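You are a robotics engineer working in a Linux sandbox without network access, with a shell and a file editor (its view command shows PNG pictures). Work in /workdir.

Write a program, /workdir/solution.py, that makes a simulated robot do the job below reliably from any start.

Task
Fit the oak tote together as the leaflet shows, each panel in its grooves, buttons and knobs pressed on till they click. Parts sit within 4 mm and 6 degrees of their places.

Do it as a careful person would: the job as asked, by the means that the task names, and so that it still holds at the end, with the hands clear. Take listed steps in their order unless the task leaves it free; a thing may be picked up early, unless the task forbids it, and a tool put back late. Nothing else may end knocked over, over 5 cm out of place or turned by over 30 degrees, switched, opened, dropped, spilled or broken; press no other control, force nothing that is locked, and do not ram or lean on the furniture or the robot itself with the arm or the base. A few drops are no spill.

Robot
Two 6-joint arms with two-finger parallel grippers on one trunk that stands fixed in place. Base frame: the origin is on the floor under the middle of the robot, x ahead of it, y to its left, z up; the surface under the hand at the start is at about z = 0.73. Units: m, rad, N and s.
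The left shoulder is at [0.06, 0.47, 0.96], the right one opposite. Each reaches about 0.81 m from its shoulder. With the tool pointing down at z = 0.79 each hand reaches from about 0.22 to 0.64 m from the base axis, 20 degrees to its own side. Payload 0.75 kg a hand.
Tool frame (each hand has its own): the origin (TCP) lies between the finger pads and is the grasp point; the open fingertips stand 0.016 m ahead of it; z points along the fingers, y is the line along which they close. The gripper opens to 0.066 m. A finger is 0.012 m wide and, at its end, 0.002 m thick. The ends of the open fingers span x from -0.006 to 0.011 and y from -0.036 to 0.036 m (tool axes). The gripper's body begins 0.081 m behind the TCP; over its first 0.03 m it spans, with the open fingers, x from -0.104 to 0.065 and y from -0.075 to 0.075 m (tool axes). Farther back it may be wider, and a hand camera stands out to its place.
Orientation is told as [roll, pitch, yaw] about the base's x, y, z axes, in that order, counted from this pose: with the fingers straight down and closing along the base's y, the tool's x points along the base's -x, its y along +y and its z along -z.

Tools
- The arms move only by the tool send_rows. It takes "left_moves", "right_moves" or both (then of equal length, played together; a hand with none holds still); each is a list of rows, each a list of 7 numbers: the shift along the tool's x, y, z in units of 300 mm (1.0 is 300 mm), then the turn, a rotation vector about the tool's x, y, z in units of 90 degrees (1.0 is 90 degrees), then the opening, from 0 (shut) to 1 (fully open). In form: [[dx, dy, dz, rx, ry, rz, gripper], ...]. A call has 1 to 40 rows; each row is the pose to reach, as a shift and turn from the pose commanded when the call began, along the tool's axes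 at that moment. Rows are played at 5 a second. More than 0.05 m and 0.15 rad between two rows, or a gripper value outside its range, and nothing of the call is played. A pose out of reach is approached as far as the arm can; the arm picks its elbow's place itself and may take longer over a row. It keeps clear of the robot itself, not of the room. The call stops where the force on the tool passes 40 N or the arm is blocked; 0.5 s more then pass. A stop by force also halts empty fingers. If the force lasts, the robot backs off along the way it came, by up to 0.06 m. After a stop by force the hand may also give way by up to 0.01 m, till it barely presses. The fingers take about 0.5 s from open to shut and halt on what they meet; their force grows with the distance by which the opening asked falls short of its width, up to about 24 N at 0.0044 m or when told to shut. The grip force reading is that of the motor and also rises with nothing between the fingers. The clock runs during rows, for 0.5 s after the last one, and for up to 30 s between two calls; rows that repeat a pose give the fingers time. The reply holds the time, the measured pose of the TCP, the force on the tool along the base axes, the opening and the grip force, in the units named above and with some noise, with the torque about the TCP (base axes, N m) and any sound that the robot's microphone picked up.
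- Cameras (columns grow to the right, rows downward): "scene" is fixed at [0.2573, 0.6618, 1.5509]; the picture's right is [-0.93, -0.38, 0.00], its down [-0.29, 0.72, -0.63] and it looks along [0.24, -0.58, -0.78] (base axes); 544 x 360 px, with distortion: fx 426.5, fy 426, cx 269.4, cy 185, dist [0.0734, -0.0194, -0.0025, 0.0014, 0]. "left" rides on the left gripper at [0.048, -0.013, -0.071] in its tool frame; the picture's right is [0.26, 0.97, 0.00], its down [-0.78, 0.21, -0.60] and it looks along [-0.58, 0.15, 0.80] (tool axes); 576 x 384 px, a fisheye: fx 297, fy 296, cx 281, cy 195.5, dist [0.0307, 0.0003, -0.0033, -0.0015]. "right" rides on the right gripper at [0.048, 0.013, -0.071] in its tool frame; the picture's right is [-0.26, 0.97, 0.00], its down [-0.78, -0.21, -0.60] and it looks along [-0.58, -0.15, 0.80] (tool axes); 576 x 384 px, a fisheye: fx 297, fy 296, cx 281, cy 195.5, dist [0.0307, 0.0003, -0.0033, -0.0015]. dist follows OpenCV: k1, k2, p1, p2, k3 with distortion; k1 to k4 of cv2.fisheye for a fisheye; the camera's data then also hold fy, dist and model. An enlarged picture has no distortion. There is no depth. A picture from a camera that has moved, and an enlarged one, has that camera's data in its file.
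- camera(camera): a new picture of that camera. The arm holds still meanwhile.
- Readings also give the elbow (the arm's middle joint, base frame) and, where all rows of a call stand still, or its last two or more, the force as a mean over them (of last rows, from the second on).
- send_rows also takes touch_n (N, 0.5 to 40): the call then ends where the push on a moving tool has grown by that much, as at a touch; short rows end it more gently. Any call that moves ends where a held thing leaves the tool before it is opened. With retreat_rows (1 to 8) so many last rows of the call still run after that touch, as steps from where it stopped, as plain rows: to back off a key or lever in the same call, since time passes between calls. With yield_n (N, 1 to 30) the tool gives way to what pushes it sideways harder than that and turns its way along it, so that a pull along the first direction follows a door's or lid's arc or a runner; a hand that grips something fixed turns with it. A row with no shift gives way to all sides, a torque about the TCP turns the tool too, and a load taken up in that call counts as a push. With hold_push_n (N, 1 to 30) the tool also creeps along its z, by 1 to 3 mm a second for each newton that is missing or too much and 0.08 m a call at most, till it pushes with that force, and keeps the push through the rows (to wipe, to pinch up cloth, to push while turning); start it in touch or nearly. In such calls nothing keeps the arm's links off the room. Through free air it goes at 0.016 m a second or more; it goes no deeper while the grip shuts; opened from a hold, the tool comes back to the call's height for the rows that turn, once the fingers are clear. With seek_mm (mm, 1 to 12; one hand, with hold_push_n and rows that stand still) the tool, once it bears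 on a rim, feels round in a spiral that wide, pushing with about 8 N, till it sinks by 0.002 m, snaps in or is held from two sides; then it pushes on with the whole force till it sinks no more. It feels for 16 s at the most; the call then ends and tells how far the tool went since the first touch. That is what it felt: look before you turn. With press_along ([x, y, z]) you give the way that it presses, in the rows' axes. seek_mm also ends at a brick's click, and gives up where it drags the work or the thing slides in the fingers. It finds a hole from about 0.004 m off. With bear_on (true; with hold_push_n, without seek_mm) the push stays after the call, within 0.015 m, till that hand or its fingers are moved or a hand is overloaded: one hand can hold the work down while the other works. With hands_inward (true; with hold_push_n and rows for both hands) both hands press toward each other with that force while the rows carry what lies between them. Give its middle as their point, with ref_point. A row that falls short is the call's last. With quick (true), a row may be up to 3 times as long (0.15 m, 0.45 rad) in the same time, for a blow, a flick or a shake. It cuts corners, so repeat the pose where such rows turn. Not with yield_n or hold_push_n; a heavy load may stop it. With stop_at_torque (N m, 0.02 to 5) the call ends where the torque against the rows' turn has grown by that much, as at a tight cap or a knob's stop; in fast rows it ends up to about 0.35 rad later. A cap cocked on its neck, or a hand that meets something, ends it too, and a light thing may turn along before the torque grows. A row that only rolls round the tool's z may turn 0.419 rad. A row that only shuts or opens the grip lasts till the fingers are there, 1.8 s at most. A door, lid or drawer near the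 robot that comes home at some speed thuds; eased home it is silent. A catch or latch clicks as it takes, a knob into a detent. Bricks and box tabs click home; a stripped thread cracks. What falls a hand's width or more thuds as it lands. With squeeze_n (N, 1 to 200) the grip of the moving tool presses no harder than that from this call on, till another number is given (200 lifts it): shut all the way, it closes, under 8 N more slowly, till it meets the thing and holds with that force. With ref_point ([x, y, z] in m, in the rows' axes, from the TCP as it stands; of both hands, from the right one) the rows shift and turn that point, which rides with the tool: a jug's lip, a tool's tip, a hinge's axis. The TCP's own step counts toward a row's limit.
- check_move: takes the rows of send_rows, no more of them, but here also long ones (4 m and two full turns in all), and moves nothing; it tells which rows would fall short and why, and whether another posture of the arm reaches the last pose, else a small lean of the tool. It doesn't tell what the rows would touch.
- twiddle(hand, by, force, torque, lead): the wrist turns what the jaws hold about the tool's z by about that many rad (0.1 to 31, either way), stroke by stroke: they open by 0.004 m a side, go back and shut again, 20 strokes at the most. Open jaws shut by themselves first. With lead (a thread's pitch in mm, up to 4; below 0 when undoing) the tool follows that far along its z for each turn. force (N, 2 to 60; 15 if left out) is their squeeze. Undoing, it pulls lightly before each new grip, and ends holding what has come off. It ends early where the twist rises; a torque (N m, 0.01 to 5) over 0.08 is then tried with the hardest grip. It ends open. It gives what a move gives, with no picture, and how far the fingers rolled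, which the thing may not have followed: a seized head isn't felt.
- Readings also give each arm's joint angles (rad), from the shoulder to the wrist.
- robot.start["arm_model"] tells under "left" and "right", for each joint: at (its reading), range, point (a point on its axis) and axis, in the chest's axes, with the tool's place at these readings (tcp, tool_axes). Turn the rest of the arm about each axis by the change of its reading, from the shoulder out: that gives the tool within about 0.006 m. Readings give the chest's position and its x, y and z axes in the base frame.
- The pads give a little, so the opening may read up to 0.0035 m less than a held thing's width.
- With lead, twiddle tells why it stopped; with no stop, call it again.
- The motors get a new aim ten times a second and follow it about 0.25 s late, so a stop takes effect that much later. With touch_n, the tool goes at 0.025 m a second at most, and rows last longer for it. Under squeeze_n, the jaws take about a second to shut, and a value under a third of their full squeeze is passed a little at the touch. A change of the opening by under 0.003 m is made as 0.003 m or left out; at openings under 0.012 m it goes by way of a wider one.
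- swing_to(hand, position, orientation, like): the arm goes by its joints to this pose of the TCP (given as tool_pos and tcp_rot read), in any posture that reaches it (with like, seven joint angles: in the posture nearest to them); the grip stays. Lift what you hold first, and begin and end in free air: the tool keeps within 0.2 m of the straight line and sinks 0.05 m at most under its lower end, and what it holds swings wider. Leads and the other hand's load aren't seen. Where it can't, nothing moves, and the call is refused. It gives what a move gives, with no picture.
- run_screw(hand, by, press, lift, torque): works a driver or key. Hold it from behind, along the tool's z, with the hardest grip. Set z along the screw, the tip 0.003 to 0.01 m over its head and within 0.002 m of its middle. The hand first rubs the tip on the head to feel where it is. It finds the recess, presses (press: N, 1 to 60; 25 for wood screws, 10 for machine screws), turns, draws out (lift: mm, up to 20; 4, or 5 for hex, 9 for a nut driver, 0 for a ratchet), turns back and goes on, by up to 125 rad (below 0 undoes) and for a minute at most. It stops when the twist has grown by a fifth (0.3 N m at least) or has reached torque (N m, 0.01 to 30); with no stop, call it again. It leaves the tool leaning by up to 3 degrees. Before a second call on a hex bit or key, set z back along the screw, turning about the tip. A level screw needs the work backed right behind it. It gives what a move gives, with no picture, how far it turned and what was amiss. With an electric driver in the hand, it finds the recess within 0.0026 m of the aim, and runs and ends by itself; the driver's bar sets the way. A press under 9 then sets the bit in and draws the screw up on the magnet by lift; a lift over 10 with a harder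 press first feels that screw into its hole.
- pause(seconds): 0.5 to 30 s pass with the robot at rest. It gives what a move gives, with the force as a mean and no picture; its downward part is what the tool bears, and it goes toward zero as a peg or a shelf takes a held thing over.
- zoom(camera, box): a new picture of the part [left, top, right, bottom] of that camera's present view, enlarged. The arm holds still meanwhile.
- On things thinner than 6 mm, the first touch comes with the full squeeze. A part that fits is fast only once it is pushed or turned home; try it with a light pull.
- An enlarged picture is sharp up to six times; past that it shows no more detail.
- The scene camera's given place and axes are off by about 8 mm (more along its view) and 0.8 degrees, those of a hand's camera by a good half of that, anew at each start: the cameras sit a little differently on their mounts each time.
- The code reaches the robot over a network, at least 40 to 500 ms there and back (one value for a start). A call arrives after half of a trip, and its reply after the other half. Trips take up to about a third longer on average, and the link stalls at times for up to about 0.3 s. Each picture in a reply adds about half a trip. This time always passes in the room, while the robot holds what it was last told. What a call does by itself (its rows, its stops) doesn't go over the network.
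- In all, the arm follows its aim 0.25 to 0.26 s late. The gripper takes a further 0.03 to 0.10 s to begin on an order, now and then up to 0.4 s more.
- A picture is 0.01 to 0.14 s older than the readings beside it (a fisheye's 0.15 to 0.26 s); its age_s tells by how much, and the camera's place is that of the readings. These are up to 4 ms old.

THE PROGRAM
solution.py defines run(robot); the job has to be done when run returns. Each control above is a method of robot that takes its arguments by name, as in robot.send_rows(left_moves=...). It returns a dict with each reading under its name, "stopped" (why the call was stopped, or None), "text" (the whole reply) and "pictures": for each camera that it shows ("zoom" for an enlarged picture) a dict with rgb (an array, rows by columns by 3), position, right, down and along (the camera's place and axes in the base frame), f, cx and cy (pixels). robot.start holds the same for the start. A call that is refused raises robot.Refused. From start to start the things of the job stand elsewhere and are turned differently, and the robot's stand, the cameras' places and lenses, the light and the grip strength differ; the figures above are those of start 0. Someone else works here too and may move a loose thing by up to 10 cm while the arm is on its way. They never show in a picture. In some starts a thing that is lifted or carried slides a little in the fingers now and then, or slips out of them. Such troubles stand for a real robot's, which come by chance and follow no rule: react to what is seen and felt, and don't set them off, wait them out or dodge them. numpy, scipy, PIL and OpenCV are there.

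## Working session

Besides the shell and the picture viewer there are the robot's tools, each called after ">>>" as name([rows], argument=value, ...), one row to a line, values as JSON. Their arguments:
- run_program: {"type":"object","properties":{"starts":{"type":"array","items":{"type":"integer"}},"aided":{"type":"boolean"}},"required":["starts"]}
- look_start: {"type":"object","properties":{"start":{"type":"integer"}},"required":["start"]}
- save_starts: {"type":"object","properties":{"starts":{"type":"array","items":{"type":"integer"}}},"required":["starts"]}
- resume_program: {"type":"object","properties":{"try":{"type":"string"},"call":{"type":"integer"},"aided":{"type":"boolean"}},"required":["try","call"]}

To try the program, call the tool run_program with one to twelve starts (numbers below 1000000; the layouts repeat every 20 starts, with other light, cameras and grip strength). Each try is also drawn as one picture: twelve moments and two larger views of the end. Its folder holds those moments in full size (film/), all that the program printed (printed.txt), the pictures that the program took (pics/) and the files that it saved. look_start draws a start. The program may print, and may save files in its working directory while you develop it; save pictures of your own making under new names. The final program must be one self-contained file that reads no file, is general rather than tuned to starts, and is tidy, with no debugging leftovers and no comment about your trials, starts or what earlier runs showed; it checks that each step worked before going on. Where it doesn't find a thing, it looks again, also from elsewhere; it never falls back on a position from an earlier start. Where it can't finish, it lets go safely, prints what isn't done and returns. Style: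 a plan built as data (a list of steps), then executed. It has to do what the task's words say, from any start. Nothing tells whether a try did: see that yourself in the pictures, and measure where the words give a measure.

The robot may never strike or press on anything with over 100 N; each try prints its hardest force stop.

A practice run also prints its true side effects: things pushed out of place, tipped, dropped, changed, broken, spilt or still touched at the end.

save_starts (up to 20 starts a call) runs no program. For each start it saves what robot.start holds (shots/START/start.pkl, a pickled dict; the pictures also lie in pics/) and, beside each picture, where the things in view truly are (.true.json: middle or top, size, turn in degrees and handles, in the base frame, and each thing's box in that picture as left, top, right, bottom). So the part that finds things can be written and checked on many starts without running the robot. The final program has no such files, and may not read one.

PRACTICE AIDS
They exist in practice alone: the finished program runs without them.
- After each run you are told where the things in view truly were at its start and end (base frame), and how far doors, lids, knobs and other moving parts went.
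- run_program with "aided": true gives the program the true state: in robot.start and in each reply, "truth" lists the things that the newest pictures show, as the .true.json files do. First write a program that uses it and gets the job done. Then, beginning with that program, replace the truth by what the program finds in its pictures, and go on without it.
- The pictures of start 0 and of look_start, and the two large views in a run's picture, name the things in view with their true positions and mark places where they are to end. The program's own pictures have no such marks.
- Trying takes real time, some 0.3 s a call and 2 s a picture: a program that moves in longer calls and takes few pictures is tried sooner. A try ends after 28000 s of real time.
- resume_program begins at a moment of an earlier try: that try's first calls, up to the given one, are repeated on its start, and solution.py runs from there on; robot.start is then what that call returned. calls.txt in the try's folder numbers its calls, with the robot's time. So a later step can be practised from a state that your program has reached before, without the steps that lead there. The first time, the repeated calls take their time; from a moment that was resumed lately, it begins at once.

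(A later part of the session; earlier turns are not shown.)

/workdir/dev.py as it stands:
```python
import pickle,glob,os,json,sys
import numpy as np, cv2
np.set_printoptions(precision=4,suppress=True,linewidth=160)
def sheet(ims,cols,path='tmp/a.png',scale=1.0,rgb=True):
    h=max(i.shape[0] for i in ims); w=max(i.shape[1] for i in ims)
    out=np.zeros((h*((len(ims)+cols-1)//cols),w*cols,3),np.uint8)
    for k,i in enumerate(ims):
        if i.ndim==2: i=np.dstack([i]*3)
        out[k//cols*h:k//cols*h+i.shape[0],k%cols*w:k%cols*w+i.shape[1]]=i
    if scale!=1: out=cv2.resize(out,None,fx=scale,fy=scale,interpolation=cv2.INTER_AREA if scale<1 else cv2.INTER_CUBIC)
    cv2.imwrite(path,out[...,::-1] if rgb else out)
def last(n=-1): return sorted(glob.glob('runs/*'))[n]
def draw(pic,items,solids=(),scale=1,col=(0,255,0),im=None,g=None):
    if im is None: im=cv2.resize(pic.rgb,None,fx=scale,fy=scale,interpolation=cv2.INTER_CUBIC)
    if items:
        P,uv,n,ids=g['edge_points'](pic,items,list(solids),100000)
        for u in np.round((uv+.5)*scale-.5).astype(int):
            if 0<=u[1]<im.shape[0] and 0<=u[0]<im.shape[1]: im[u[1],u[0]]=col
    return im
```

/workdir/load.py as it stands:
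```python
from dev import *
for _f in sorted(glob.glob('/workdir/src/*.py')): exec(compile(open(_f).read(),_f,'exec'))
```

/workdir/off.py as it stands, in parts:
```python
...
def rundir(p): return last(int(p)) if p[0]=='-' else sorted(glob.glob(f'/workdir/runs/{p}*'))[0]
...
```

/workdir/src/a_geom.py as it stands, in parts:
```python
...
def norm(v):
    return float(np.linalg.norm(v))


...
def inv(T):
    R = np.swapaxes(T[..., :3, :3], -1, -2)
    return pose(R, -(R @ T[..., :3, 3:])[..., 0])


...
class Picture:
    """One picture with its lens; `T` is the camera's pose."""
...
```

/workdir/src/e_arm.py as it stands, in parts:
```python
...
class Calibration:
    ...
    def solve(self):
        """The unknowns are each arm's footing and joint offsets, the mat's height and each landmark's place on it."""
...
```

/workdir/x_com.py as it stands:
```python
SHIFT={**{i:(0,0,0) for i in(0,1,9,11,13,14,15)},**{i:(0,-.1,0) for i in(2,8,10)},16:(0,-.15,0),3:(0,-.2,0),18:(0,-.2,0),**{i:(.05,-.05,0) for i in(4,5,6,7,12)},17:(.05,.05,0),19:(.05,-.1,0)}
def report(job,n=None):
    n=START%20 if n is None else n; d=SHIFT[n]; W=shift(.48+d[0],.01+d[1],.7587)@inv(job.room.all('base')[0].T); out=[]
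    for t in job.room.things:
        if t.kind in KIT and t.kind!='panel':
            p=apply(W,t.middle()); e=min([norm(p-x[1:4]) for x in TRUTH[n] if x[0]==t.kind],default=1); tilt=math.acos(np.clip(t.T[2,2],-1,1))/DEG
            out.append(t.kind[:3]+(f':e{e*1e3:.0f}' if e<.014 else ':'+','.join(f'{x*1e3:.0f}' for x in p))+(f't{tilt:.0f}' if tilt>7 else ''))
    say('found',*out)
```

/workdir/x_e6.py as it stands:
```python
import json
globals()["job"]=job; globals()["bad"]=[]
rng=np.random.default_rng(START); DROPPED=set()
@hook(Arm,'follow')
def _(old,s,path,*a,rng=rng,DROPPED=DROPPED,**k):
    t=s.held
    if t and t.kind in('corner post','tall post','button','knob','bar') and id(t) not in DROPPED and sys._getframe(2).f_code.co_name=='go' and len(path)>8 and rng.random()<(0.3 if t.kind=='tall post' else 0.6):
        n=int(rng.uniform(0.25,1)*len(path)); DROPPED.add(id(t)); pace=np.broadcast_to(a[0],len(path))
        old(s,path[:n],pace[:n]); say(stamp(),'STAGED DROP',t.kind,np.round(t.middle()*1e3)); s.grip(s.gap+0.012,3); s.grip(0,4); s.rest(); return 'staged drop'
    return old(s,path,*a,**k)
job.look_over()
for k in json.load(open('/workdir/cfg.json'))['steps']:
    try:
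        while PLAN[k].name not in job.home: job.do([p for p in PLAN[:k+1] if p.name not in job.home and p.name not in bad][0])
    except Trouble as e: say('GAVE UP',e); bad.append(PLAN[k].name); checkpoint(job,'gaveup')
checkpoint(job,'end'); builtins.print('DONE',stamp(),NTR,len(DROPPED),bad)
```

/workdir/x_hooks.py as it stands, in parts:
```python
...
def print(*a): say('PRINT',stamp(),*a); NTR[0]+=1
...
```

>>> run_program(starts=[200,204,205,209,213,218])

```text
start 200: the program ran to its end; ended at 4303 s after 1439 calls; force stops 0; side effects: none; picture: runs/050_start200/film.png
truly, at the start (base frame, m): corner post middle [0.591, 0.397, 0.787], turned -169.0 degrees; corner post middle [0.593, 0.229, 0.787], turned 108.0 degrees; corner post middle [0.356, 0.16, 0.787], turned -177.0 degrees; corner post middle [0.533, 0.177, 0.787], turned -68.0 degrees; tall post middle [0.52, 0.225, 0.835], turned -90.0 degrees; tall post middle [0.52, 0.291, 0.835], turned -90.0 degrees; ply panel middle [0.335, -0.23, 0.778], turned -90.0 degrees; ply panel middle [0.381, -0.23, 0.778], turned -90.0 degrees; ply panel middle [0.427, -0.23, 0.778], turned -90.0 degrees; ply panel middle [0.473, -0.23, 0.778], turned -90.0 degrees; ply panel middle [0.519, -0.23, 0.778], turned -90.0 degrees; ply panel middle [0.565, -0.23, 0.778], turned -90.0 degrees; carrying bar middle [0.307, -0.034, 0.749], turned 59.0 degrees; red button middle [0.274, 0.323, 0.746], turned -153.0 degrees; red button middle [0.631, 0.167, 0.748], turned -100.0 degrees; red button middle [0.379, 0.342, 0.748], turned -111.0 degrees
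truly, at the end (base frame, m): corner post middle [0.673, 0.204, 0.743], turned 15.0 degrees; corner post middle [0.569, 0.083, 0.768], turned -129.0 degrees; corner post middle [0.538, -0.106, 0.791], turned 91.0 degrees; corner post middle [0.422, 0.127, 0.791], turned -90.0 degrees; tall post middle [0.422, 0.01, 0.835], turned -89.0 degrees; tall post middle [0.538, 0.01, 0.835], turned -90.0 degrees; ply panel middle [0.335, -0.23, 0.778], turned -90.0 degrees; ply panel middle [0.381, -0.23, 0.778], turned -90.0 degrees; ply panel middle [0.427, -0.23, 0.778], turned -90.0 degrees; ply panel middle [0.473, -0.23, 0.778], turned -90.0 degrees; ply panel middle [0.519, -0.23, 0.778], turned -90.0 degrees; ply panel middle [0.565, -0.23, 0.778], turned -90.0 degrees; carrying bar middle [0.307, -0.034, 0.749], turned 59.0 degrees; red button middle [0.273, 0.323, 0.745], turned -153.0 degrees; red button middle [0.612, 0.155, 0.748], turned -84.0 degrees; red button middle [0.379, 0.342, 0.748], turned -111.0 degrees
DONE [1439 t4303 cpu1085 m405] [23] 8 ['far left post', 'near right post']

start 204: the program ran to its end; ended at 2469 s after 824 calls; force stops 0; side effects: tt corner1 on the floor; picture: runs/050_start204/film.png
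truly, at the start (base frame, m): corner post middle [0.317, 0.307, 0.778], turned 13.0 degrees; corner post middle [0.501, 0.375, 0.778], turned -146.0 degrees; corner post middle [0.361, 0.107, 0.787], turned -21.0 degrees; corner post middle [0.32, 0.185, 0.778], turned -156.0 degrees; tall post middle [0.57, 0.175, 0.835], turned -90.0 degrees; tall post middle [0.57, 0.241, 0.835], turned -90.0 degrees; ply panel middle [0.385, -0.28, 0.778], turned -90.0 degrees; ply panel middle [0.431, -0.28, 0.778], turned -90.0 degrees; ply panel middle [0.477, -0.28, 0.778], turned -90.0 degrees; ply panel middle [0.523, -0.28, 0.778], turned -90.0 degrees; ply panel middle [0.569, -0.28, 0.778], turned -90.0 degrees; ply panel middle [0.615, -0.28, 0.778], turned -90.0 degrees; carrying bar middle [0.363, -0.087, 0.749], turned -72.0 degrees; red button middle [0.638, 0.379, 0.739], turned 179.0 degrees; red button middle [0.64, 0.148, 0.748], turned 150.0 degrees; red button middle [0.664, 0.228, 0.748], turned -21.0 degrees
truly, at the end (base frame, m): corner post middle [0.588, 0.076, 0.791], turned 180.0 degrees; corner post middle [0.205, 0.019, 0.059], turned 161.0 degrees; corner post middle [0.645, 0.088, 0.759], turned -101.0 degrees; tall post middle [0.588, -0.04, 0.835], turned 91.0 degrees; tall post middle [0.472, -0.04, 0.835], turned -90.0 degrees; ply panel middle [0.385, -0.28, 0.778], turned -90.0 degrees; ply panel middle [0.431, -0.28, 0.778], turned -90.0 degrees; ply panel middle [0.477, -0.28, 0.778], turned -90.0 degrees; ply panel middle [0.523, -0.28, 0.778], turned -90.0 degrees; ply panel middle [0.569, -0.28, 0.778], turned -90.0 degrees; ply panel middle [0.615, -0.28, 0.778], turned -90.0 degrees; carrying bar middle [0.364, -0.087, 0.749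], turned -72.0 degrees; red button middle [0.638, 0.379, 0.739], turned 179.0 degrees; red button middle [0.64, 0.148, 0.748], turned 150.0 degrees; red button middle [0.664, 0.228, 0.748], turned -21.0 degrees; red button middle [0.633, 0.313, 0.748], turned -131.0 degrees
DONE [824 t2469 cpu821 m391] [35] 9 ['far right post', 'near left post', 'near right post']

start 205: the program ran to its end; ended at 6902 s after 2178 calls; force stops 0; side effects: tt post1 on the floor; picture: runs/050_start205/film.png
truly, at the start (base frame, m): corner post middle [0.589, 0.283, 0.787], turned 93.0 degrees; corner post middle [0.565, 0.34, 0.787], turned -167.0 degrees; corner post middle [0.517, 0.345, 0.787], turned -104.0 degrees; corner post middle [0.314, 0.216, 0.778], turned 100.0 degrees; tall post middle [0.57, 0.175, 0.835], turned -90.0 degrees; tall post middle [0.57, 0.241, 0.835], turned -90.0 degrees; ply panel middle [0.385, -0.28, 0.778], turned -90.0 degrees; ply panel middle [0.431, -0.28, 0.778], turned -90.0 degrees; ply panel middle [0.477, -0.28, 0.778], turned -90.0 degrees; ply panel middle [0.523, -0.28, 0.778], turned -90.0 degrees; ply panel middle [0.569, -0.28, 0.778], turned -90.0 degrees; ply panel middle [0.615, -0.28, 0.778], turned -90.0 degrees; carrying bar middle [0.371, -0.023, 0.749], turned 39.0 degrees; red button middle [0.318, 0.313, 0.744], turned -145.0 degrees; red button middle [0.44, 0.377, 0.739], turned -118.0 degrees; red button middle [0.346, 0.379, 0.739], turned -165.0 degrees
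truly, at the end (base frame, m): corner post middle [0.472, 0.076, 0.791], turned -90.0 degrees; corner post middle [0.588, 0.076, 0.791], turned 180.0 degrees; corner post middle [0.588, -0.156, 0.791], turned 91.0 degrees; corner post middle [0.472, -0.156, 0.791], turned 1.0 degrees; tall post middle [0.662, -0.034, 0.759], turned 102.0 degrees; tall post middle [0.114, 0.555, 0.013], turned -104.0 degrees; ply panel middle [0.385, -0.28, 0.778], turned -90.0 degrees; ply panel middle [0.431, -0.28, 0.778], turned -90.0 degrees; ply panel middle [0.477, -0.28, 0.778], turned -90.0 degrees; ply panel middle [0.523, -0.28, 0.778], turned -90.0 degrees; ply panel middle [0.569, -0.28, 0.778], turned -90.0 degrees; ply panel middle [0.615, -0.28, 0.778], turned -90.0 degrees; carrying bar middle [0.356, -0.02, 0.749], turned 43.0 degrees; red button middle [0.317, 0.313, 0.744], turned -145.0 degrees; red button middle [0.44, 0.377, 0.739], turned -118.0 degrees; red button middle [0.346, 0.379, 0.739], turned -165.0 degrees
DONE [2178 t6901 cpu1673 m414] [26] 5 ['far tall post', 'near tall post']

start 209: the program ran to its end; ended at 1556 s after 541 calls; force stops 0; side effects: none; picture: runs/050_start209/film.png
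truly, at the start (base frame, m): corner post middle [0.572, 0.402, 0.787], turned -74.0 degrees; corner post middle [0.637, 0.265, 0.787], turned 156.0 degrees; corner post middle [0.294, 0.423, 0.778], turned -4.0 degrees; corner post middle [0.58, 0.29, 0.787], turned -45.0 degrees; tall post middle [0.52, 0.225, 0.835], turned -90.0 degrees; tall post middle [0.52, 0.291, 0.835], turned -90.0 degrees; ply panel middle [0.335, -0.23, 0.778], turned -90.0 degrees; ply panel middle [0.381, -0.23, 0.778], turned -90.0 degrees; ply panel middle [0.427, -0.23, 0.778], turned -90.0 degrees; ply panel middle [0.473, -0.23, 0.778], turned -90.0 degrees; ply panel middle [0.519, -0.23, 0.778], turned -90.0 degrees; ply panel middle [0.565, -0.23, 0.778], turned -90.0 degrees; carrying bar middle [0.349, -0.08, 0.749], turned 81.0 degrees; red button middle [0.288, 0.336, 0.748], turned -148.0 degrees; red button middle [0.476, 0.364, 0.748], turned 139.0 degrees; red button middle [0.309, 0.12, 0.748], turned 169.0 degrees
truly, at the end (base frame, m): corner post middle [0.422, -0.106, 0.791], turned 0.0 degrees; corner post middle [0.538, -0.106, 0.791], turned 90.0 degrees; corner post middle [0.538, 0.126, 0.791], turned -180.0 degrees; corner post middle [0.422, 0.126, 0.791], turned -90.0 degrees; tall post middle [0.538, 0.01, 0.835], turned -90.0 degrees; tall post middle [0.655, 0.074, 0.743], turned 0.0 degrees; ply panel middle [0.335, -0.23, 0.778], turned -90.0 degrees; ply panel middle [0.381, -0.23, 0.778], turned -90.0 degrees; ply panel middle [0.427, -0.23, 0.778], turned -90.0 degrees; ply panel middle [0.473, -0.23, 0.778], turned -90.0 degrees; ply panel middle [0.519, -0.23, 0.778], turned -90.0 degrees; ply panel middle [0.565, -0.23, 0.778], turned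 -90.0 degrees; carrying bar middle [0.349, -0.08, 0.749], turned 81.0 degrees; red button middle [0.288, 0.336, 0.748], turned -148.0 degrees; red button middle [0.476, 0.364, 0.748], turned 139.0 degrees; red button middle [0.309, 0.12, 0.748], turned 169.0 degrees
DONE [541 t1554 cpu317 m380] [22] 7 ['near tall post']

start 213: the program ran to its end; ended at 1678 s after 642 calls; force stops 0; side effects: none; picture: runs/050_start213/film.png
truly, at the start (base frame, m): corner post middle [0.436, 0.357, 0.787], turned 163.0 degrees; corner post middle [0.567, 0.304, 0.787], turned 62.0 degrees; corner post middle [0.619, 0.334, 0.787], turned -8.0 degrees; corner post middle [0.62, 0.015, 0.787], turned -62.0 degrees; tall post middle [0.52, 0.225, 0.835], turned -90.0 degrees; tall post middle [0.52, 0.291, 0.835], turned -90.0 degrees; ply panel middle [0.335, -0.23, 0.778], turned -90.0 degrees; ply panel middle [0.381, -0.23, 0.778], turned -90.0 degrees; ply panel middle [0.427, -0.23, 0.778], turned -90.0 degrees; ply panel middle [0.473, -0.23, 0.778], turned -90.0 degrees; ply panel middle [0.519, -0.23, 0.778], turned -90.0 degrees; ply panel middle [0.565, -0.23, 0.778], turned -90.0 degrees; carrying bar middle [0.325, 0.117, 0.749], turned -121.0 degrees; red button middle [0.289, 0.339, 0.748], turned -121.0 degrees; red button middle [0.37, 0.426, 0.739], turned -22.0 degrees; red button middle [0.258, 0.237, 0.739], turned 1.0 degrees
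truly, at the end (base frame, m): corner post middle [0.423, -0.106, 0.791], turned 0.0 degrees; corner post middle [0.538, 0.126, 0.791], turned 180.0 degrees; corner post middle [0.422, 0.126, 0.791], turned -90.0 degrees; corner post middle [0.539, -0.106, 0.791], turned 90.0 degrees; tall post middle [0.422, 0.01, 0.835], turned -90.0 degrees; tall post middle [0.538, 0.01, 0.835], turned -89.0 degrees; ply panel middle [0.335, -0.23, 0.778], turned -90.0 degrees; ply panel middle [0.381, -0.233, 0.778], turned -90.0 degrees; ply panel middle [0.427, -0.23, 0.778], turned -90.0 degrees; ply panel middle [0.473, -0.23, 0.778], turned -90.0 degrees; ply panel middle [0.519, -0.23, 0.778], turned -90.0 degrees; ply panel middle [0.565, -0.23, 0.778], turned -90.0 degrees; carrying bar middle [0.325, 0.117, 0.749], turned -121.0 degrees; red button middle [0.289, 0.339, 0.748], turned -121.0 degrees; red button middle [0.37, 0.426, 0.739], turned -22.0 degrees; red button middle [0.258, 0.237, 0.739], turned 1.0 degrees
DONE [642 t1678 cpu384 m355] [7] 4 []

start 218: the program ran to its end; ended at 7595 s after 2296 calls; force stops 0; side effects: tt corner3 on the floor; picture: runs/050_start218/film.png
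truly, at the start (base frame, m): corner post middle [0.47, 0.156, 0.787], turned 103.0 degrees; corner post middle [0.467, 0.228, 0.778], turned 99.0 degrees; corner post middle [0.309, -0.248, 0.787], turned -39.0 degrees; corner post middle [0.542, -0.021, 0.787], turned 13.0 degrees; tall post middle [0.52, 0.025, 0.835], turned -90.0 degrees; tall post middle [0.52, 0.091, 0.835], turned -90.0 degrees; ply panel middle [0.335, -0.43, 0.778], turned -90.0 degrees; ply panel middle [0.381, -0.43, 0.778], turned -90.0 degrees; ply panel middle [0.427, -0.43, 0.778], turned -90.0 degrees; ply panel middle [0.473, -0.43, 0.778], turned -90.0 degrees; ply panel middle [0.519, -0.43, 0.778], turned -90.0 degrees; ply panel middle [0.565, -0.43, 0.778], turned -90.0 degrees; carrying bar middle [0.304, -0.106, 0.749], turned 118.0 degrees; red button middle [0.573, 0.061, 0.748], turned -149.0 degrees; red button middle [0.623, 0.138, 0.748], turned -71.0 degrees; red button middle [0.273, 0.187, 0.745], turned -164.0 degrees
truly, at the end (base frame, m): corner post middle [0.537, -0.306, 0.791], turned 90.0 degrees; corner post middle [0.567, -0.28, 0.768], turned 89.0 degrees; corner post middle [0.538, -0.074, 0.791], turned -180.0 degrees; corner post middle [-0.117, -0.239, 0.013], turned -63.0 degrees; tall post middle [0.537, -0.19, 0.835], turned -91.0 degrees; tall post middle [0.422, -0.19, 0.835], turned -90.0 degrees; ply panel middle [0.335, -0.43, 0.778], turned -90.0 degrees; ply panel middle [0.381, -0.43, 0.778], turned -90.0 degrees; ply panel middle [0.427, -0.43, 0.778], turned -90.0 degrees; ply panel middle [0.473, -0.43, 0.778], turned -90.0 degrees; ply panel middle [0.519, -0.43, 0.778], turned -90.0 degrees; ply panel middle [0.565, -0.43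, 0.778], turned -90.0 degrees; carrying bar middle [0.302, -0.105, 0.749], turned 117.0 degrees; red button middle [0.573, 0.061, 0.748], turned -149.0 degrees; red button middle [0.625, 0.137, 0.748], turned -71.0 degrees; red button middle [0.273, 0.187, 0.745], turned -164.0 degrees
DONE [2296 t7594 cpu1877 m376] [29] 6 ['near left post', 'near right post']
```

```bash
cd /workdir; for r in runs/050*; do echo "== $r"; grep "STAGED\|NUDGE\|GAVE\|searched.*found \[(\|PRINT" $r/out.txt | grep -v "staged drop\|not between the fingers" | sed 's/ cpu[0-9]* m[0-9]*//; s/ t[0-9]*\]/]/; s/array//g; s/corner post/cp/g; s/searched {[^}]*} //; s/  */ /g' | awk '{k=$0; sub(/\[[0-9]*\]/,"",k); if(k!=p) print; p=k}' | cut -c1-135 | head -42; done
```

```text
== runs/050_start200
[143] STAGED DROP cp [ 475. 64. 1087.]
[154] found [('cp', ([492., 84., 773.]), 89)]
[171] STAGED DROP cp [613. 194. 971.]
[228] found [('cp', ([701., 205., 744.]), 91)]
PRINT [230] far left post: the button is no longer where it was seen
[238] found [('button', ([623., 158., 748.]), 0)]
[255] STAGED DROP cp [597. 151. 984.]
[358] STAGED DROP cp [571. 145. 895.]
[369] found [('cp', ([667., 116., 743.]), 91), ('cp', ([647., 221., 756.]), 76)]
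PRINT [371] far left post: the button is no longer where it was seen
[379] found [('button', ([611., 155., 749.]), 1)]
[385] NUDGE left cp [666. 116. 744.] from [704. 132. 754.] by [-37. 15. 0.] p[700. 133. 762.] az-15 t50 expect [647. 121. 744.] turn 20
[402] found [('cp', ([652., 124., 743.]), 91)]
[408] NUDGE left cp [652. 124. 743.] from [623. 95. 753.] by [50. -1. 0.] p[619. 98. 761.] az-45 t50 expect [678. 126. 743.] turn 26
[424] found [('cp', ([674., 125., 743.]), 91)]
[441] STAGED DROP cp [434. 134. 825.]
GAVE UP the far left post failed too often
[457] found [('cp', ([436., 131., 773.]), 89)]
[520] STAGED DROP cp [421. 132. 869.]
[531] found [('cp', ([375., 96., 752.]), 89)]
[546] STAGED DROP cp [361. 115. 795.]
[562] found [('cp', ([361., 115., 753.]), 90)]
[644] STAGED DROP cp [503. 96. 965.]
[739] NUDGE left cp [706. 205. 744.] from [739. 229. 753.] by [-49. 7. 0.] p[734. 229. 762.] az0 t50 expect [680. 206. 744.] turn 26
PRINT [907] near right post: no cp was to be seen
GAVE UP the near right post failed too often
== runs/050_start204
[162] STAGED DROP cp [521. 264. 844.]
[173] found [('cp', ([499., 330., 751.]), 90)]
[189] STAGED DROP cp [380. 285. 863.]
[248] found [('cp', ([343., 268., 752.]), 90)]
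[263] STAGED DROP cp [581. 67. 859.]
[274] found [('cp', ([646., 62., 758.]), 100)]
[280] NUDGE left cp [646. 62. 758.] from [627. 25. 768.] by [-15. 48. 0.] p[622. 27. 776.] az-15 t50 expect [641. 87. 758.] turn 27
[295] found [('cp', ([645., 80., 759.]), 100)]
[355] STAGED DROP cp [441. 220. 835.]
[366] found [('cp', ([434., 213., 772.]), 90)]
[381] STAGED DROP cp [474. 43. 962.]
[399] found [('cp', ([475., 26., 772.]), 91)]
[415] STAGED DROP cp [331. 46. 870.]
[519] STAGED DROP cp [360. 11. 923.]
[535] found [('cp', ([403., -13., 752.]), 90)]
[628] STAGED DROP cp [419. 47. 822.]
[639] found [('cp', ([420., 47., 761.]), 76)]
[731] STAGED DROP cp [372. -21. 943.]
PRINT [824] far right post: no grasp brings a cp to its place
GAVE UP the far right post failed too often
PRINT [824] near left post: no grasp brings a cp to its place
GAVE UP the near left post failed too often
PRINT [824] near right post: no grasp brings a cp to its place
GAVE UP the near right post failed too often
== runs/050_start205
[85] STAGED DROP tall post [530. -41. 939.]
[188] STAGED DROP tall post [406. 32. 906.]
PRINT [357] far tall post: no tall post was to be seen
GAVE UP the far tall post failed too often
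PRINT [889] near tall post: no tall post was to be seen
GAVE UP the near tall post failed too often
[1588] STAGED DROP cp [418. 160. 845.]
[1599] found [('cp', ([469., 132., 752.]), 90)]
[1693] STAGED DROP cp [592. 209. 854.]
[1747] found [('cp', ([628., 166., 753.]), 90)]
PRINT [1849] far right post: the bar is no longer where it was seen
[1858] found [('bar', ([362., -15., 749.]), 0)]
[1986] STAGED DROP cp [350. -56. 940.]
[1999] found [('cp', ([348., -90., 752.]), 90)]
== runs/050_start209
[71] STAGED DROP tall post [ 549. 117. 1035.]
[82] found [('tall post', ([631., 21., 752.]), 90)]
[146] STAGED DROP tall post [551. -9. 983.]
[157] found [('tall post', ([648., 77., 743.]), 90)]
PRINT [157] near tall post: no grasp brings a tall post to its place
GAVE UP the near tall post failed too often
[281] STAGED DROP cp [517. 235. 937.]
[292] found [('cp', ([487., 274., 772.]), 90)]
PRINT [352] near right post: the grooves of the cp face the wrong way
[356] STAGED DROP cp [418. -31. 936.]
[367] found [('cp', ([478., -81., 772.]), 90)]
[396] STAGED DROP cp [357. -96. 848.]
[407] found [('cp', ([374., -39., 772.]), 90)]
[423] STAGED DROP cp [344. -63. 825.]
[441] found [('cp', ([347., -55., 773.]), 90)]
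[462] STAGED DROP cp [ 453. -106. 874.]
[473] found [('cp', ([492., -29., 771.]), 90)]
== runs/050_start213
[168] STAGED DROP cp [488. 224. 860.]
[352] STAGED DROP cp [552. 269. 865.]
[363] found [('cp', ([552., 270., 785.]), 0)]
[456] STAGED DROP cp [416. 130. 853.]
[471] found [('cp', ([ 283., -178., 751.]), 90)]
[511] found [('cp', ([486., 168., 769.]), 85)]
[577] STAGED DROP cp [ 322. -126. 835.]
[588] found [('cp', ([ 343., -147., 750.]), 90)]
== runs/050_start218
[220] STAGED DROP cp [ 526. 24. 1189.]
[270] found [('cp', ([720., 275., 742.]), 89)]
[276] NUDGE left cp [719. 275. 743.] from [744. 242. 753.] by [-69. 10. 0.] p[739. 242. 761.] az0 t50 expect [681. 282. 743.] turn 40
[293] found [('cp', ([668., 278., 743.]), 90)]
[308] STAGED DROP cp [490. 95. 900.]
[325] found [('cp', ([572., 136., 752.]), 91)]
[366] STAGED DROP cp [ 512. -277. 894.]
[470] STAGED DROP cp [437. 10. 868.]
[524] found [('cp', ([378., -45., 752.]), 90)]
PRINT [609] far right post: the cp has slipped in the fingers
[643] found [('cp', ([ 281., -293., 753.]), 90)]
[792] STAGED DROP cp [597. 152. 829.]
[803] found [('cp', ([572., 197., 752.]), 91)]
[910] STAGED DROP cp [257. -68. 962.]
PRINT [1080] near left post: no cp was to be seen
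GAVE UP the near left post failed too often
PRINT [1612] near right post: no cp was to be seen
GAVE UP the near right post failed too often
```

```bash
cd /workdir; awk '/\[644 /,/\[910 /' runs/050_start200/out.txt | grep -v "^  \|CHECKPOINT" | cut -c1-170 | head -30; ls runs/050_start200/ck | sort -n | tr '\n' ' ' | cut -c100-; cat src/g_search.py
```

```text
[644 t1807 cpu522 m405] STAGED DROP corner post [503.  96. 965.]
PRINT [646 t1810 cpu522 m405] near right post: the left hand was stopped: staged drop
PRINT [646 t1810 cpu522 m405] near right post: the corner post is not between the fingers
[655 t1830 cpu546 m405] searched {'corner post': 1} found []
[695 t1963 cpu581 m405] searched {'corner post': 1} found []
[733 t2087 cpu603 m405] searched {'corner post': 1} found []
[739 t2123 cpu608 m405] sight corner post [ 4.2 -0.1 -0.1] 5deg tilt 90 0.49 v[106, 107, 108]
[739 t2123 cpu610 m405] NUDGE left corner post [706. 205. 744.] from [739. 229. 753.] by [-49.   7.   0.] p[734. 229. 762.] az0 t50 expect [680. 206. 744.] turn 26
[755 t2166 cpu641 m405] searched {'corner post': 2} found []
[793 t2292 cpu669 m405] searched {'corner post': 2} found []
[831 t2413 cpu688 m405] searched {'corner post': 2} found []
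[869 t2528 cpu714 m405] searched {'corner post': 2} found []
[907 t2648 cpu738 m405] searched {'corner post': 2} found []
PRINT [907 t2648 cpu738 m405] near right post: no corner post was to be seen
[945 t2768 cpu767 m405] searched {'corner post': 2} found []
[983 t2890 cpu785 m405] searched {'corner post': 2} found []
PRINT [983 t2890 cpu785 m405] near right post: no corner post was to be seen
[1021 t3005 cpu810 m405] searched {'corner post': 2} found []
[1059 t3123 cpu830 m405] searched {'corner post': 2} found []
PRINT [1059 t3123 cpu830 m405] near right post: no corner post was to be seen
[1097 t3239 cpu870 m405] searched {'corner post': 2} found []
[1135 t3364 cpu891 m405] searched {'corner post': 2} found []
PRINT [1135 t3364 cpu891 m405] near right post: no corner post was to be seen
[1173 t3481 cpu914 m405] searched {'corner post': 2} found []
[1211 t3597 cpu933 m405] searched {'corner post': 2} found []
PRINT [1211 t3597 cpu933 m405] near right post: no corner post was to be seen
[1249 t3712 cpu958 m405] searched {'corner post': 2} found []
[1287 t3830 cpu975 m405] searched {'corner post': 2} found []
PRINT [1287 t3830 cpu975 m405] near right post: no corner post was to be seen
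[1325 t3944 cpu1003 m405] searched {'corner post': 2} found []
 228.pkl 230.pkl 244.pkl 254.pkl 257.pkl 349.pkl 357.pkl 360.pkl 371.pkl 385.pkl 394.pkl 408.pkl 416.pkl 430.pkl 440.pkl 443.pkl 463.pkl 473.pkl 486.pkl 503.pkl 505.pkl 511.pkl 519.pkl 522.pkl 537.pkl 545.pkl 548.pkl 568.pkl 578.pkl 590.pkl 604.pkl 623.pkl 625.pkl 633.pkl 643.pkl 646.pkl 739.pkl 747.pkl 907.pkl 983.pkl 1059.pkl 1135.pkl 1211.pkl 1287.pkl 1363.pkl 1439.pkl 


# --------------------------------------------------------------------------------------
# Telling what stands where
# --------------------------------------------------------------------------------------
LYING, ON_EDGE, LEVEL = about(1, math.pi / 2), about(0, math.pi / 2), np.eye(3)
STILL = [LEVEL]
FALLEN = [about(2, yaw) @ about(1, pitch * DEG) for yaw in (0, math.pi) for pitch in (0, -12, 12)]
LEANING = [about(2, yaw) @ about(1, pitch * DEG) @ about(0, roll * DEG)
           for yaw in (0, math.pi) for pitch in (0, -13, 13, -26, 26) for roll in (0, 45)]
PROPPED = (MAT + 14 * MM, MAT + 7 * MM, MAT + 21 * MM)
RESTS = {   # how a kind of part may rest, the heights above the table of what may bear it, and how it may lean there
    "panel": [(LEVEL, (MAT + 4.7 * MM, MAT), STILL)],
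    "tall post": [(LEVEL, (MAT + BOARD - TENON_LENGTH,), STILL), (LYING, (MAT, 0), FALLEN), (LYING, PROPPED, LEANING)],
    "corner post": [(LEVEL, (MAT, 0), STILL), (LYING, (MAT, 0), FALLEN), (LYING, PROPPED, LEANING)],
    "bar": [(LEVEL, (MAT, 0), STILL), (ON_EDGE, (MAT, 0), STILL), (LEVEL, PROPPED, LEANING[:10]),
            (ON_EDGE, PROPPED, LEANING[:10:2])],
}
TINTS = {"button": (0.42, 9), "knob": (0.1, 0.42)}
CAP_TURNS = ([LEVEL, about(0, math.pi)] + [about(2, k * math.pi / 3) @ about(1, 27 * DEG) for k in range(6)]
             + [about(2, k * math.pi / 6) @ LYING for k in range(12)])
TWINS = {"corner post": turns(4), "tall post": turns(4)[:2]}   # turns that leave the outline as it is
KIT = {"panel": 6, "tall post": 2, "button": 4, "knob": 2, "bar": 1, "corner post": 4}
HOLDERS = {"tall post": "stand", "panel": "rack"}
FRINGE = Boxes.between([[(x, side * (MAT_HALF[1] + y), -MAT), (0.6, side, z)] for side in (-1, 1)   # room that is left to
                        for x, y, z in ((-0.25, 0.1, 0.035), (MAT_HALF[0] + 0.05, 0.13, 0.115))])   # things beside the mat
SURE, LIKELY = 0.44, 0.37   # how well the pictures must show a part


def showing(pic, thing, solids):
    """The share of a thing that a picture should show."""
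    eye, points = pic.T[:3, 3], apply(thing.T, thing.shape.extent[::1 + len(thing.shape.extent) // 16])
    shown = pic.inside(pic.project(points), 5) & ((points - eye) @ pic.T[:3, 2] > 0)
    if shown.any():
        shown &= ~hidden(eye, points, [(shape, pic.T @ T) for shape, T in pic.screens] + in_view(pic, solids), 2 * MM)
    return shown.mean()


def best_fit(pics, solids, kind, poses, cov, guesses=30, count=6):
    """Fits a thing near each pose to the pictures that show it best; gives the best share of edges found and its pose."""
    fits = []
    for T in poses:
        thing = Thing(kind, T)
        worth = [showing(pic, thing, solids) ** 2 * pic.f[0] / norm(thing.middle() - pic.T[:3, 3]) for pic in pics]
        some = [pics[k] for k in np.argsort(worth)[::-1][:count] if worth[k] > 0.15 * max(worth)]
        found = Fit(some, [thing.solid()], solids, thing.middle(), cov, guesses, 540 // max(len(some), 3))
        fits.append((found.score * min(1.0, 0.4 + 0.6 * len(some) / min(3, len(pics))), found.motion @ T))
    return max(fits, key=first)


def groove_signs(pic, post, solids):
    """For each side of a post: 1 if the picture shows a groove's dark stripe on it, -1 if it shows none, else 0."""
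    eye, signs, solids = pic.T[:3, 3], np.zeros(4), solids + [(shape, pic.T @ T) for shape, T in pic.screens]
    across, up = np.meshgrid(np.linspace(-9, 9, 19) * MM, np.linspace(6, 65, 20) * MM)
    for k, side in enumerate(post.T @ turns(4)):
        points = apply(side, np.dstack([np.full(up.shape, POST_HALF), across, up]))
        ray, uv = unit(eye - points.mean((0, 1))) @ side[:3, :3], pic.project(points)
        if ray[0] > max(0.15, 0.55 * abs(ray[1])):
            rows = (pic.inside(uv, 3) & ~hidden(eye, points.reshape(-1, 3), solids, -1.5 * MM).reshape(up.shape)).all(1)
            if rows.sum() > 3:
                light = sample(pic.tone()[..., 0], uv[rows])
                dip = np.median(np.minimum(light[:, :6].max(1), light[:, -6:].max(1)) - light[:, 4:-4].min(1))
                signs[k] = int(dip > 0.3) - int(dip < 0.15)
    return signs


def cap_poses(room, kind, place):
    """The ways in which a button or knob can rest at a place: flat, on its side, or tipped over an edge."""
    extent, poses = SHAPES[kind].extent, []
    supports = {room.support(place + (x, y, 0)) for x, y in square(0, 0, 7 * MM)}
    for R, support in itertools.product(CAP_TURNS, supports):
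        middle = R[:, 2] * extent[:, 2].max() / 2
        poses.append(pose(R, (*(place - middle)[:2], support - (extent @ R[2]).min())))
    return poses


class Search:
    """Finds things in pictures from many sides, within a window of the table."""

    def __init__(self, room, pics, lowest, highest):
        self.room, self.pics, self.view = room, pics, PlanView(pics, lowest, highest)

    def best(self, kind, poses, cov, **options):
        return best_fit(self.pics, [one.solid() for one in self.room.standing()], kind, poses, cov, **options)

    def fixture(self, kind, poses):
        """The level thing that fits the pictures best near one of the poses."""
        _, T = self.best(kind, poses, spread((2, 2, 0.5), (0.1, 0.1, 0.7)), count=12)
        return Thing(kind, upright((*T[:2, 3], poses[0][2, 3]), yaw_of(T)))

    def board(self, kind, z, half):
        return self.fixture(kind, [T for _, T in self.view.outlines(z, half, 2)])

    def rack(self, z):
        """The rack with its panels, from the row that their upper edges form."""
        tops = [T for _, T in self.view.outlines(z + SLOTS[0][2, 3] + PANEL_HALF[2], PANEL_HALF[:2], 9)]
        poses = [upright((*T[:2, 3], z), yaw_of(T) - math.pi / 2) @ shift(x=-slot[0, 3]) for T in tops[:4] for slot in SLOTS]
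        misses = [sum(min(0.015, *(norm((T @ slot - top)[:2, 3]) for top in tops)) for slot in SLOTS) for T in poses]
        return self.fixture("full rack", [poses[k] for k in np.argsort(misses)[:3]])

    def leaflet(self, beyond):
        _, foot = self.view.outlines(self.room.table, (0, 0.21), 1, 20 * DEG, self.view.xy[..., 0] > beyond)[0]
        poses = [foot @ pose(about(1, 30 * DEG), (0, y, 4 * MM)) for y in np.linspace(-0.15, 0.15, 11)]
        return Thing("leaflet", self.best("leaflet", poses, spread((3, 12, 3), (0.3, 3, 0.7), foot), count=14)[1])

    def guesses(self, kind):
        """Batches of places, each with how plain it is, the poses that the part may have there and their covariance."""
        shape, table = SHAPES[kind], self.room.table
        if kind in TINTS:
            radius, _, height = shape.extent.max(0)
            for support in (MAT, MAT + BOARD):
                yield [(share, cap_poses(self.room, kind, T[:3, 3]), spread((2.5, 2.5, 1), 7))
                       for share, T in self.view.blobs(table + support + height / 2, radius, *TINTS[kind], 20)
                       if share > 0.2]
        for R, supports, leans in RESTS.get(kind, ()):
            body = shape.cores.reshape(-1, 3)
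            body = (body[body[:, 2] >= 0] if kind in TWINS else body) @ R.T
            half, middle = np.ptp(body, axis=0)[:2] / 2, (body.min(0) + body.max(0)) / 2
            ways = [pose(lean @ R, -UP * np.ptp(body[:, 2]) / 2) @ shift(*-R.T @ middle) for lean in leans]
            tilt = 0.7 if leans is STILL and kind != "bar" else 5
            for support in supports:
                places = self.view.outlines(table + support + body[:, 2].max() - (shape.extent @ R[2]).min(), half, 60)
                yield [(share, [T @ way for way in ways], spread((2, 2, 0.8 + 0.6 * tilt), (tilt, tilt, 0.06 / max(half))))
                       for share, T in places]

    def free(self, kind, T, slack=4.5 * MM):
        """Whether a part could be there without sinking into anything but its own holder."""
        holders = self.room.all(HOLDERS.get(kind)) if T[2, 2] > 0.95 else []
        return SHAPES[kind].bulk.at(T).gap(self.room.bodies(holders)) > -slack

    def find(self, kind, count):
        """Adds the parts of a kind that it finds to the room, looking on till it is sure of so many."""
        found, sure = [], 0
        for batch in self.guesses(kind):
            batch = ((share, [T for T in poses if self.free(kind, T, 5.5 * MM if kind == "panel" else 9 * MM)], cov)
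                     for share, poses, cov in batch)
            for share, poses, cov in itertools.islice((guess for guess in batch if guess[1]), count - sure + 4):
                score, T = self.best(kind, poses, cov)
                if score > 0.25:
                    score, T = self.best(kind, T @ TWINS.get(kind, turns(1)), cov / 4, guesses=10, count=8)
                    found.append((math.sqrt(score * share), T))
            sure += self.admit(kind, found, SURE, len(found))
            if sure >= count:
                return
        self.admit(kind, found, LIKELY, count - sure)

    def find_missing(self):
        for kind, count in missing(self.room).items():
            self.find(kind, count)

    def admit(self, kind, found, least, most):
        added = 0
        for score, T in sorted(found, key=first, reverse=True):
            if score > least and added < most and self.free(kind, T):
                thing, solids = Thing(kind, T), [one.solid() for one in self.room.standing()]
                if kind in GROOVES:
                    thing.signs += np.sign(sum(groove_signs(pic, thing, solids) for pic in self.pics))
                self.room.things.append(thing)
                added += 1
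        return added


def table_window(base):
    return base.T[:3, 3] - (0.27, 0.5, 0), base.T[:3, 3] + (0.33, 0.52, 0)


def survey(room, calibration, pics):
    """Finds the fixtures, calibrates the arms anew on them, and finds the parts."""
    base = calibration.landmarks[0]
    search, top = Search(room, pics, *table_window(base)), base.T[2, 3]
    mat, stand = search.board("mat", top - BOARD, MAT_HALF), search.board("stand", top, STAND_HALF)
    rack = search.rack(top - BOARD)
    for doubt in (spread(3, 0.6), spread(1, 0.25)):
        calibration.sightings = []
        for pic, landmark in itertools.product(pics, (base, stand, rack, mat)):
            solids = [one.solid() for one in (base, stand, rack) if one is not landmark]
            found = Fit([pic], [landmark.solid()], solids, pic.T[:3, 3] + 0.3 * pic.T[:3, 2], doubt)
            if found.score > 0.45 and found.support > 8:
                calibration.add(pic, landmark, found, found.motion @ landmark.T)
        calibration.solve()
        for pic in pics:
            pic.arm.correct(pic)
    search = Search(room, pics, *table_window(base))
    room.mat, room.table = mat, mat.T[2, 3] - MAT
    leaflet = search.leaflet(base.T[0, 3] + 0.18)
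    room.furniture = (Boxes.between([(0.2, -1, 0), (1.2, 1, room.table)]) + mat.shape.bulk.at(mat.T)
                      + leaflet.shape.bulk.at(leaflet.T))
    room.fringe = FRINGE.at(mat.T)
    room.things = [base, stand, Thing("rack", rack.T)] + [Thing("panel", rack.T @ slot) for slot in SLOTS]
    search.find_missing()


def search_about(room, place, reach):
    """A search in new pictures of all that is within `reach` of a place."""
    target = np.array([*place[:2], room.table + 0.03])
    arm = min(room.idle(), key=lambda arm: norm(target - arm.chain.shoulder))
    pics = [look_at(room, arm, target, 0.11 + reach, swing, 25, reach) for swing in (-75, -25, 25, 75)]
    if sum(map(bool, pics)) < 2:
        raise Trouble("no hand can look there")
    return Search(room, [pic for pic in pics if pic], target - reach, target + reach)


def look_for_missing(room):
    """Looks over the whole table for the parts that the room lacks."""
    base = room.all("base")[0]
    for swing in (20, -20):
        if missing(room):
            Search(room, look_round(room, base, swing), *table_window(base)).find_missing()


def missing(room):
    return {kind: count - len(room.all(kind)) for kind, count in KIT.items() if count > len(room.all(kind))}
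```

```bash
cd /workdir; ls runs/050_start200/pics | wc -l; ls runs/050_start200/pics | awk -F_ '$1>=745 && $1<=757' | tr '\n' ' '; sed -n 745,756p runs/050_start200/calls.txt; grep -n "def lk\|def ck" -A8 off.py
```

```text
1212
745_zoom.json 745_zoom.png 747_zoom.json 747_zoom.png 749_zoom.json 749_zoom.png 751_zoom.json 751_zoom.png 753_zoom.json 753_zoom.png 755_zoom.json 755_zoom.png 745 2146.4 s send_rows
746 2149.0 s send_rows
747 2150.8 s send_rows
748 2156.7 s send_rows
749 2156.8 s zoom
750 2158.9 s send_rows
751 2159.0 s zoom
752 2163.1 s send_rows
753 2163.2 s zoom
754 2166.1 s send_rows
755 2166.2 s zoom
756 2201.4 s send_rows
11:def ck(p,n): return undump(f'{rundir(p)}/ck/{n}.pkl')
12:def lk(p,n): return undump(f'{rundir(p)}/looks/{n}.pkl')
13-def pic_at(p,call,arm):
14-    """the picture of a call of a run, as that arm's"""
15-    d=rundir(p); im=cv2.imread(f'{d}/v{call:03d}.jpg')[40:,:,::-1].astype(float); best=None
16-    for f in glob.glob(f'{d}/pics/*_zoom.png'):
17-        if f not in _TH: _TH[f]=cv2.resize(cv2.imread(f)[40:,:,::-1],(24,24),interpolation=cv2.INTER_AREA).astype(float)
18-    t=cv2.resize(im,(24,24),interpolation=cv2.INTER_AREA); f=min((f for f in _TH if f.startswith(d)),key=lambda f:np.abs(_TH[f]-t).sum())
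19-    data=json.load(open(f[:-3]+'json')); data['rgb']=cv2.imread(f)[...,::-1]; pic=Picture(data)
20-    pic.arm,pic.gap,pic.q=arm,arm.gap,arm.chain.solve(pic.T@inv(arm.told_mount)); arm.correct(pic); return pic
```

```bash
cd /workdir; cat > t_c14.py <<'E'
from off import *
def pics_of(run,calls,job):
    d=rundir(run); out=[]
    for c in calls:
        f=f'{d}/pics/{c:03d}_zoom.png'
        if not os.path.exists(f): continue
        data=json.load(open(f[:-3]+'json')); data['rgb']=cv2.imread(f)[...,::-1]; pic=Picture(data)
        def err(arm):
            q=arm.chain.solve(pic.T@inv(arm.told_mount)); return norm(pic.T[:3,3]-arm.chain.shoulder)
        out.append((c,pic))
    return out
E
sed -n 1,10p off.py; grep -n "told_mount" *.py | head -5; python - <<'E'
import cv2,numpy as np
from dev import *
ims=[cv2.imread(f'runs/050_start200/pics/{c}_zoom.png') for c in (749,751,753,755)]
sheet(ims,2,'tmp/a.png',0.85,False)
E
```

```text
# offline use of checkpoints / looks: from off import *
from load import *
import builtins
_src=open('/workdir/x_dbg.py').read().replace("open('out.txt','w')","sys.stdout").replace("cv2.imwrite(f'v{","cv2.imwrite(f'/workdir/tmp/v{")
for _c in list(globals().values()):
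    if isinstance(_c,type) and _c.__name__ in globals() and _c.__module__=='load': _c.__module__=__name__
import load as _l
exec(compile(_src,'x_dbg','exec'),_l.__dict__); exec(open('/workdir/x_truth.py').read()+open('/workdir/x_com.py').read(),_l.__dict__)
from load import *
def rundir(p): return last(int(p)) if p[0]=='-' else sorted(glob.glob(f'/workdir/runs/{p}*'))[0]
off.py:20:    pic.arm,pic.gap,pic.q=arm,arm.gap,arm.chain.solve(pic.T@inv(arm.told_mount)); arm.correct(pic); return pic
t_c14.py:9:            q=arm.chain.solve(pic.T@inv(arm.told_mount)); return norm(pic.T[:3,3]-arm.chain.shoulder)
t_cal.py:15:            q=arm.chain.solve(p.told@inv(arm.told_mount)); r=arm.chain.room(q)
t_cal.py:16:            e=norm(untwist(arm.chain.tool(q)@arm.told_mount@inv(p.told),p.told[:3,3]))
t_cal.py:24:            print(run,arm.name,'mount',tw(untwist(inv(arm.told_mount)@arm.mount)),'foot',tw(arm.errors[:6]),'joints',arm.errors[6:]/DEG)
```

View /workdir/tmp/a.png

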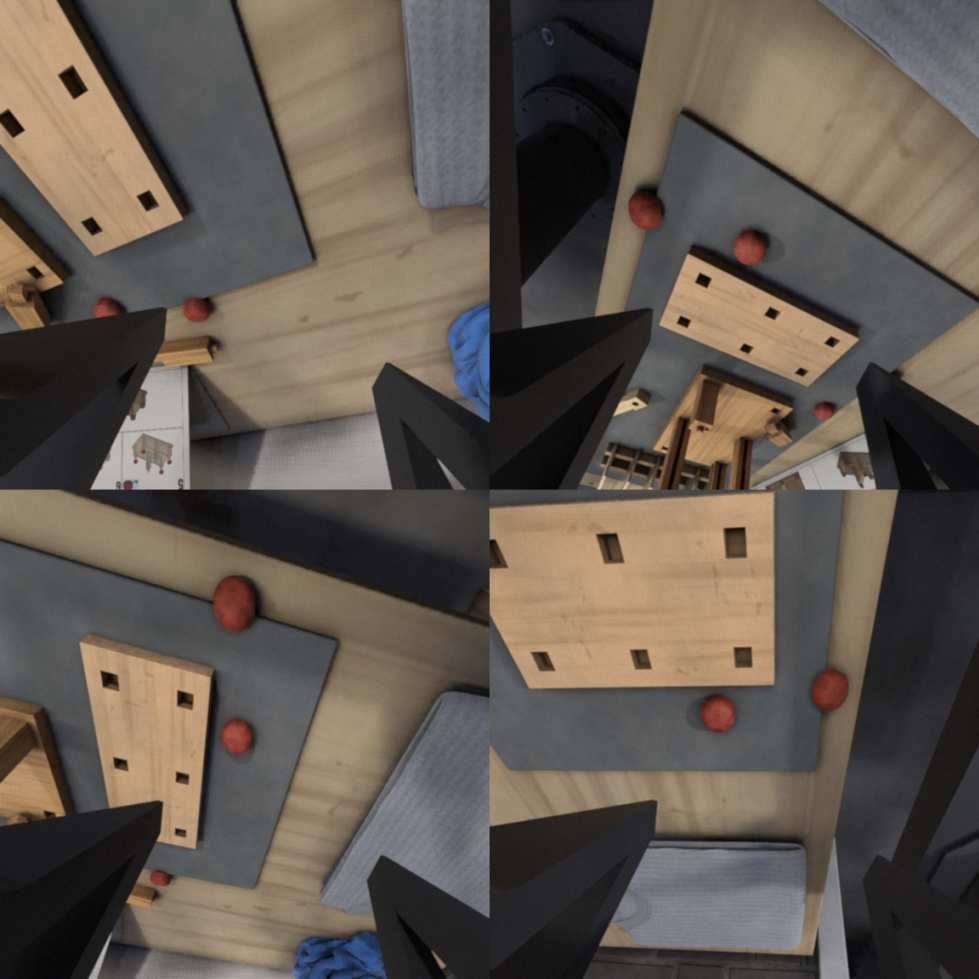

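```bash
cd /workdir; cat runs/050_start200/pics/749_zoom.json | tr -d ' \n' | cut -c1-500; echo; ls runs/050_start200/pics/*.png | xargs -n1 basename | sort -n | head -12 | tr '\n' ' '; ls runs/050_start200/pics/*.png | xargs -n1 basename | sort -n | tail -2; grep -c "zoom\|camera" runs/050_start200/calls.txt; awk '$1<=749' runs/050_start200/calls.txt | grep -c "zoom\|camera"; cat src/g_find.py | sed -n 1,60p
```

```text
{"position":[0.4534,0.4629,1.0684],"right":[0.4408,0.895,-0.0695],"down":[0.5831,-0.2266,0.7801],"along":[0.6824,-0.3844,-0.6217],"f":397.1,"cx":315.6,"cy":455.1,"age_s":0.185}

000_left.png 000_right.png 000_scene.png 004_zoom.png 005_zoom.png 008_zoom.png 010_zoom.png 013_zoom.png 016_zoom.png 020_zoom.png 021_zoom.png 025_zoom.png 1512_zoom.png
1514_zoom.png
603
276


# --------------------------------------------------------------------------------------
# Finding the base board, and calibrating the arms on it
# --------------------------------------------------------------------------------------
def board_guesses(pic, least):
    """Places of the base board that fit at least so many of its six holes to dark spots in a picture."""
    z = TABLE + MAT + BOARD
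    xy = np.stack(np.meshgrid(np.arange(0.2, 0.85, 1.5 * MM), np.arange(-0.6, 0.6, 1.5 * MM), indexing="ij"), -1)
    uv = pic.project(np.dstack([xy, np.full(xy.shape[:2], z)]))
    light = sample(pic.tone()[..., 0], uv)
    dark = cv2.blur(cv2.morphologyEx(light, cv2.MORPH_BLACKHAT, np.ones((13, 13), np.uint8)), (7, 7))
    peaks = (dark == cv2.dilate(dark, np.ones((15, 15), np.uint8))) & (dark > 0.25) & pic.inside(uv, 4)
    spots = (xy[peaks] @ (1, 1j))[np.argsort(-dark[peaks])[:40]]
    holes = np.array(HOLES) @ (1, 1j)
    guesses = []
    for a, b in itertools.permutations(spots, 2):
        if abs(abs(b - a) / PITCH - 1) < 0.1:
            for i, j in ((0, 1), (0, 3), (1, 4), (1, 2)):
                turn = (b - a) / (holes[j] - holes[i])
                centre = a - holes[i] * turn
                misses = np.abs((centre + holes * turn)[:, None] - spots).min(1)
                guesses.append((np.maximum(1 - (misses / (12 * MM)) ** 2, 0).sum(), centre, turn))
    kept = []
    for votes, centre, turn in sorted(guesses, key=lambda g: -g[0]):
        if votes > least - 0.7 and len(kept) < 3 and all(abs(centre - T[:2, 3] @ (1, 1j)) > 0.03 for T in kept):
            kept.append(upright((centre.real, centre.imag, z), wrap(np.angle(turn), math.pi)))
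    return kept


def sight_board(pic, known):
    """The fit of the base board in a picture from an uncalibrated camera, and its pose there."""
    guesses = [T for T in board_guesses(pic, 4 if known else 5) if not known or norm((T - known.T)[:2, 3]) < PITCH / 2]
    fits = [(Fit([pic], [(SHAPES["base"], T)], [], T[:3, 3], spread((5, 5, 12), (2.5, 2.5, 2)), 200), T) for T in guesses]
    found, T = max(fits, key=lambda f: f[0].support, default=(None, None))
    return (found, found.motion @ T) if found and found.score > 0.45 and found.support > 18 else (None, None)


def look_at(room, arm, target, distance, swing, tilt, reach, roll=0):
    """A picture of all within `reach` of the target; `swing` is counted from the arm's own bearing on it."""
    bearing = math.atan2(*(target - arm.chain.shoulder)[1::-1])
    T = room.viewpoint(arm, target, distance, bearing + swing * arm.side * DEG, tilt * DEG, roll * arm.side * DEG)
    if T is None:
        return None
    room.set_opening(arm, FULL_GAP)
    room.make_way(arm, [T])
    room.go(arm, T)
    pic = arm.picture(target, reach)
    pic.screens += [(one.held.shape, inv(pic.T) @ one.held.T) for one in room.arms if one.held]
    return pic


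def calibrate(room):
    """Sights the base board from several postures of each arm. Gives the calibration and the pictures."""
    calibration, base, pics, target = Calibration(room.arms), None, [], np.array([0.48, -0.06, TABLE])
    elsewhere = itertools.cycle((0.15, -0.27, -0.06))
    for arm in room.arms:
        room.park(arm.partner)
        seen = 0
        for distance, swing, tilt, roll in SIGHTINGS * 3:
```

```bash
cd /workdir; python - <<'E'
import cv2,numpy as np,glob,os
from dev import *
fs=sorted([f for f in glob.glob('runs/050_start200/pics/*.png') if not os.path.basename(f).startswith('000')],key=lambda f:int(os.path.basename(f).split('_')[0]))
print(fs[275:279])
sheet([cv2.imread(f) for f in fs[275:279]],2,'tmp/a.png',0.85,False)
E
```

```text
['runs/050_start200/pics/812_zoom.png', 'runs/050_start200/pics/814_zoom.png', 'runs/050_start200/pics/816_zoom.png', 'runs/050_start200/pics/818_zoom.png']
```

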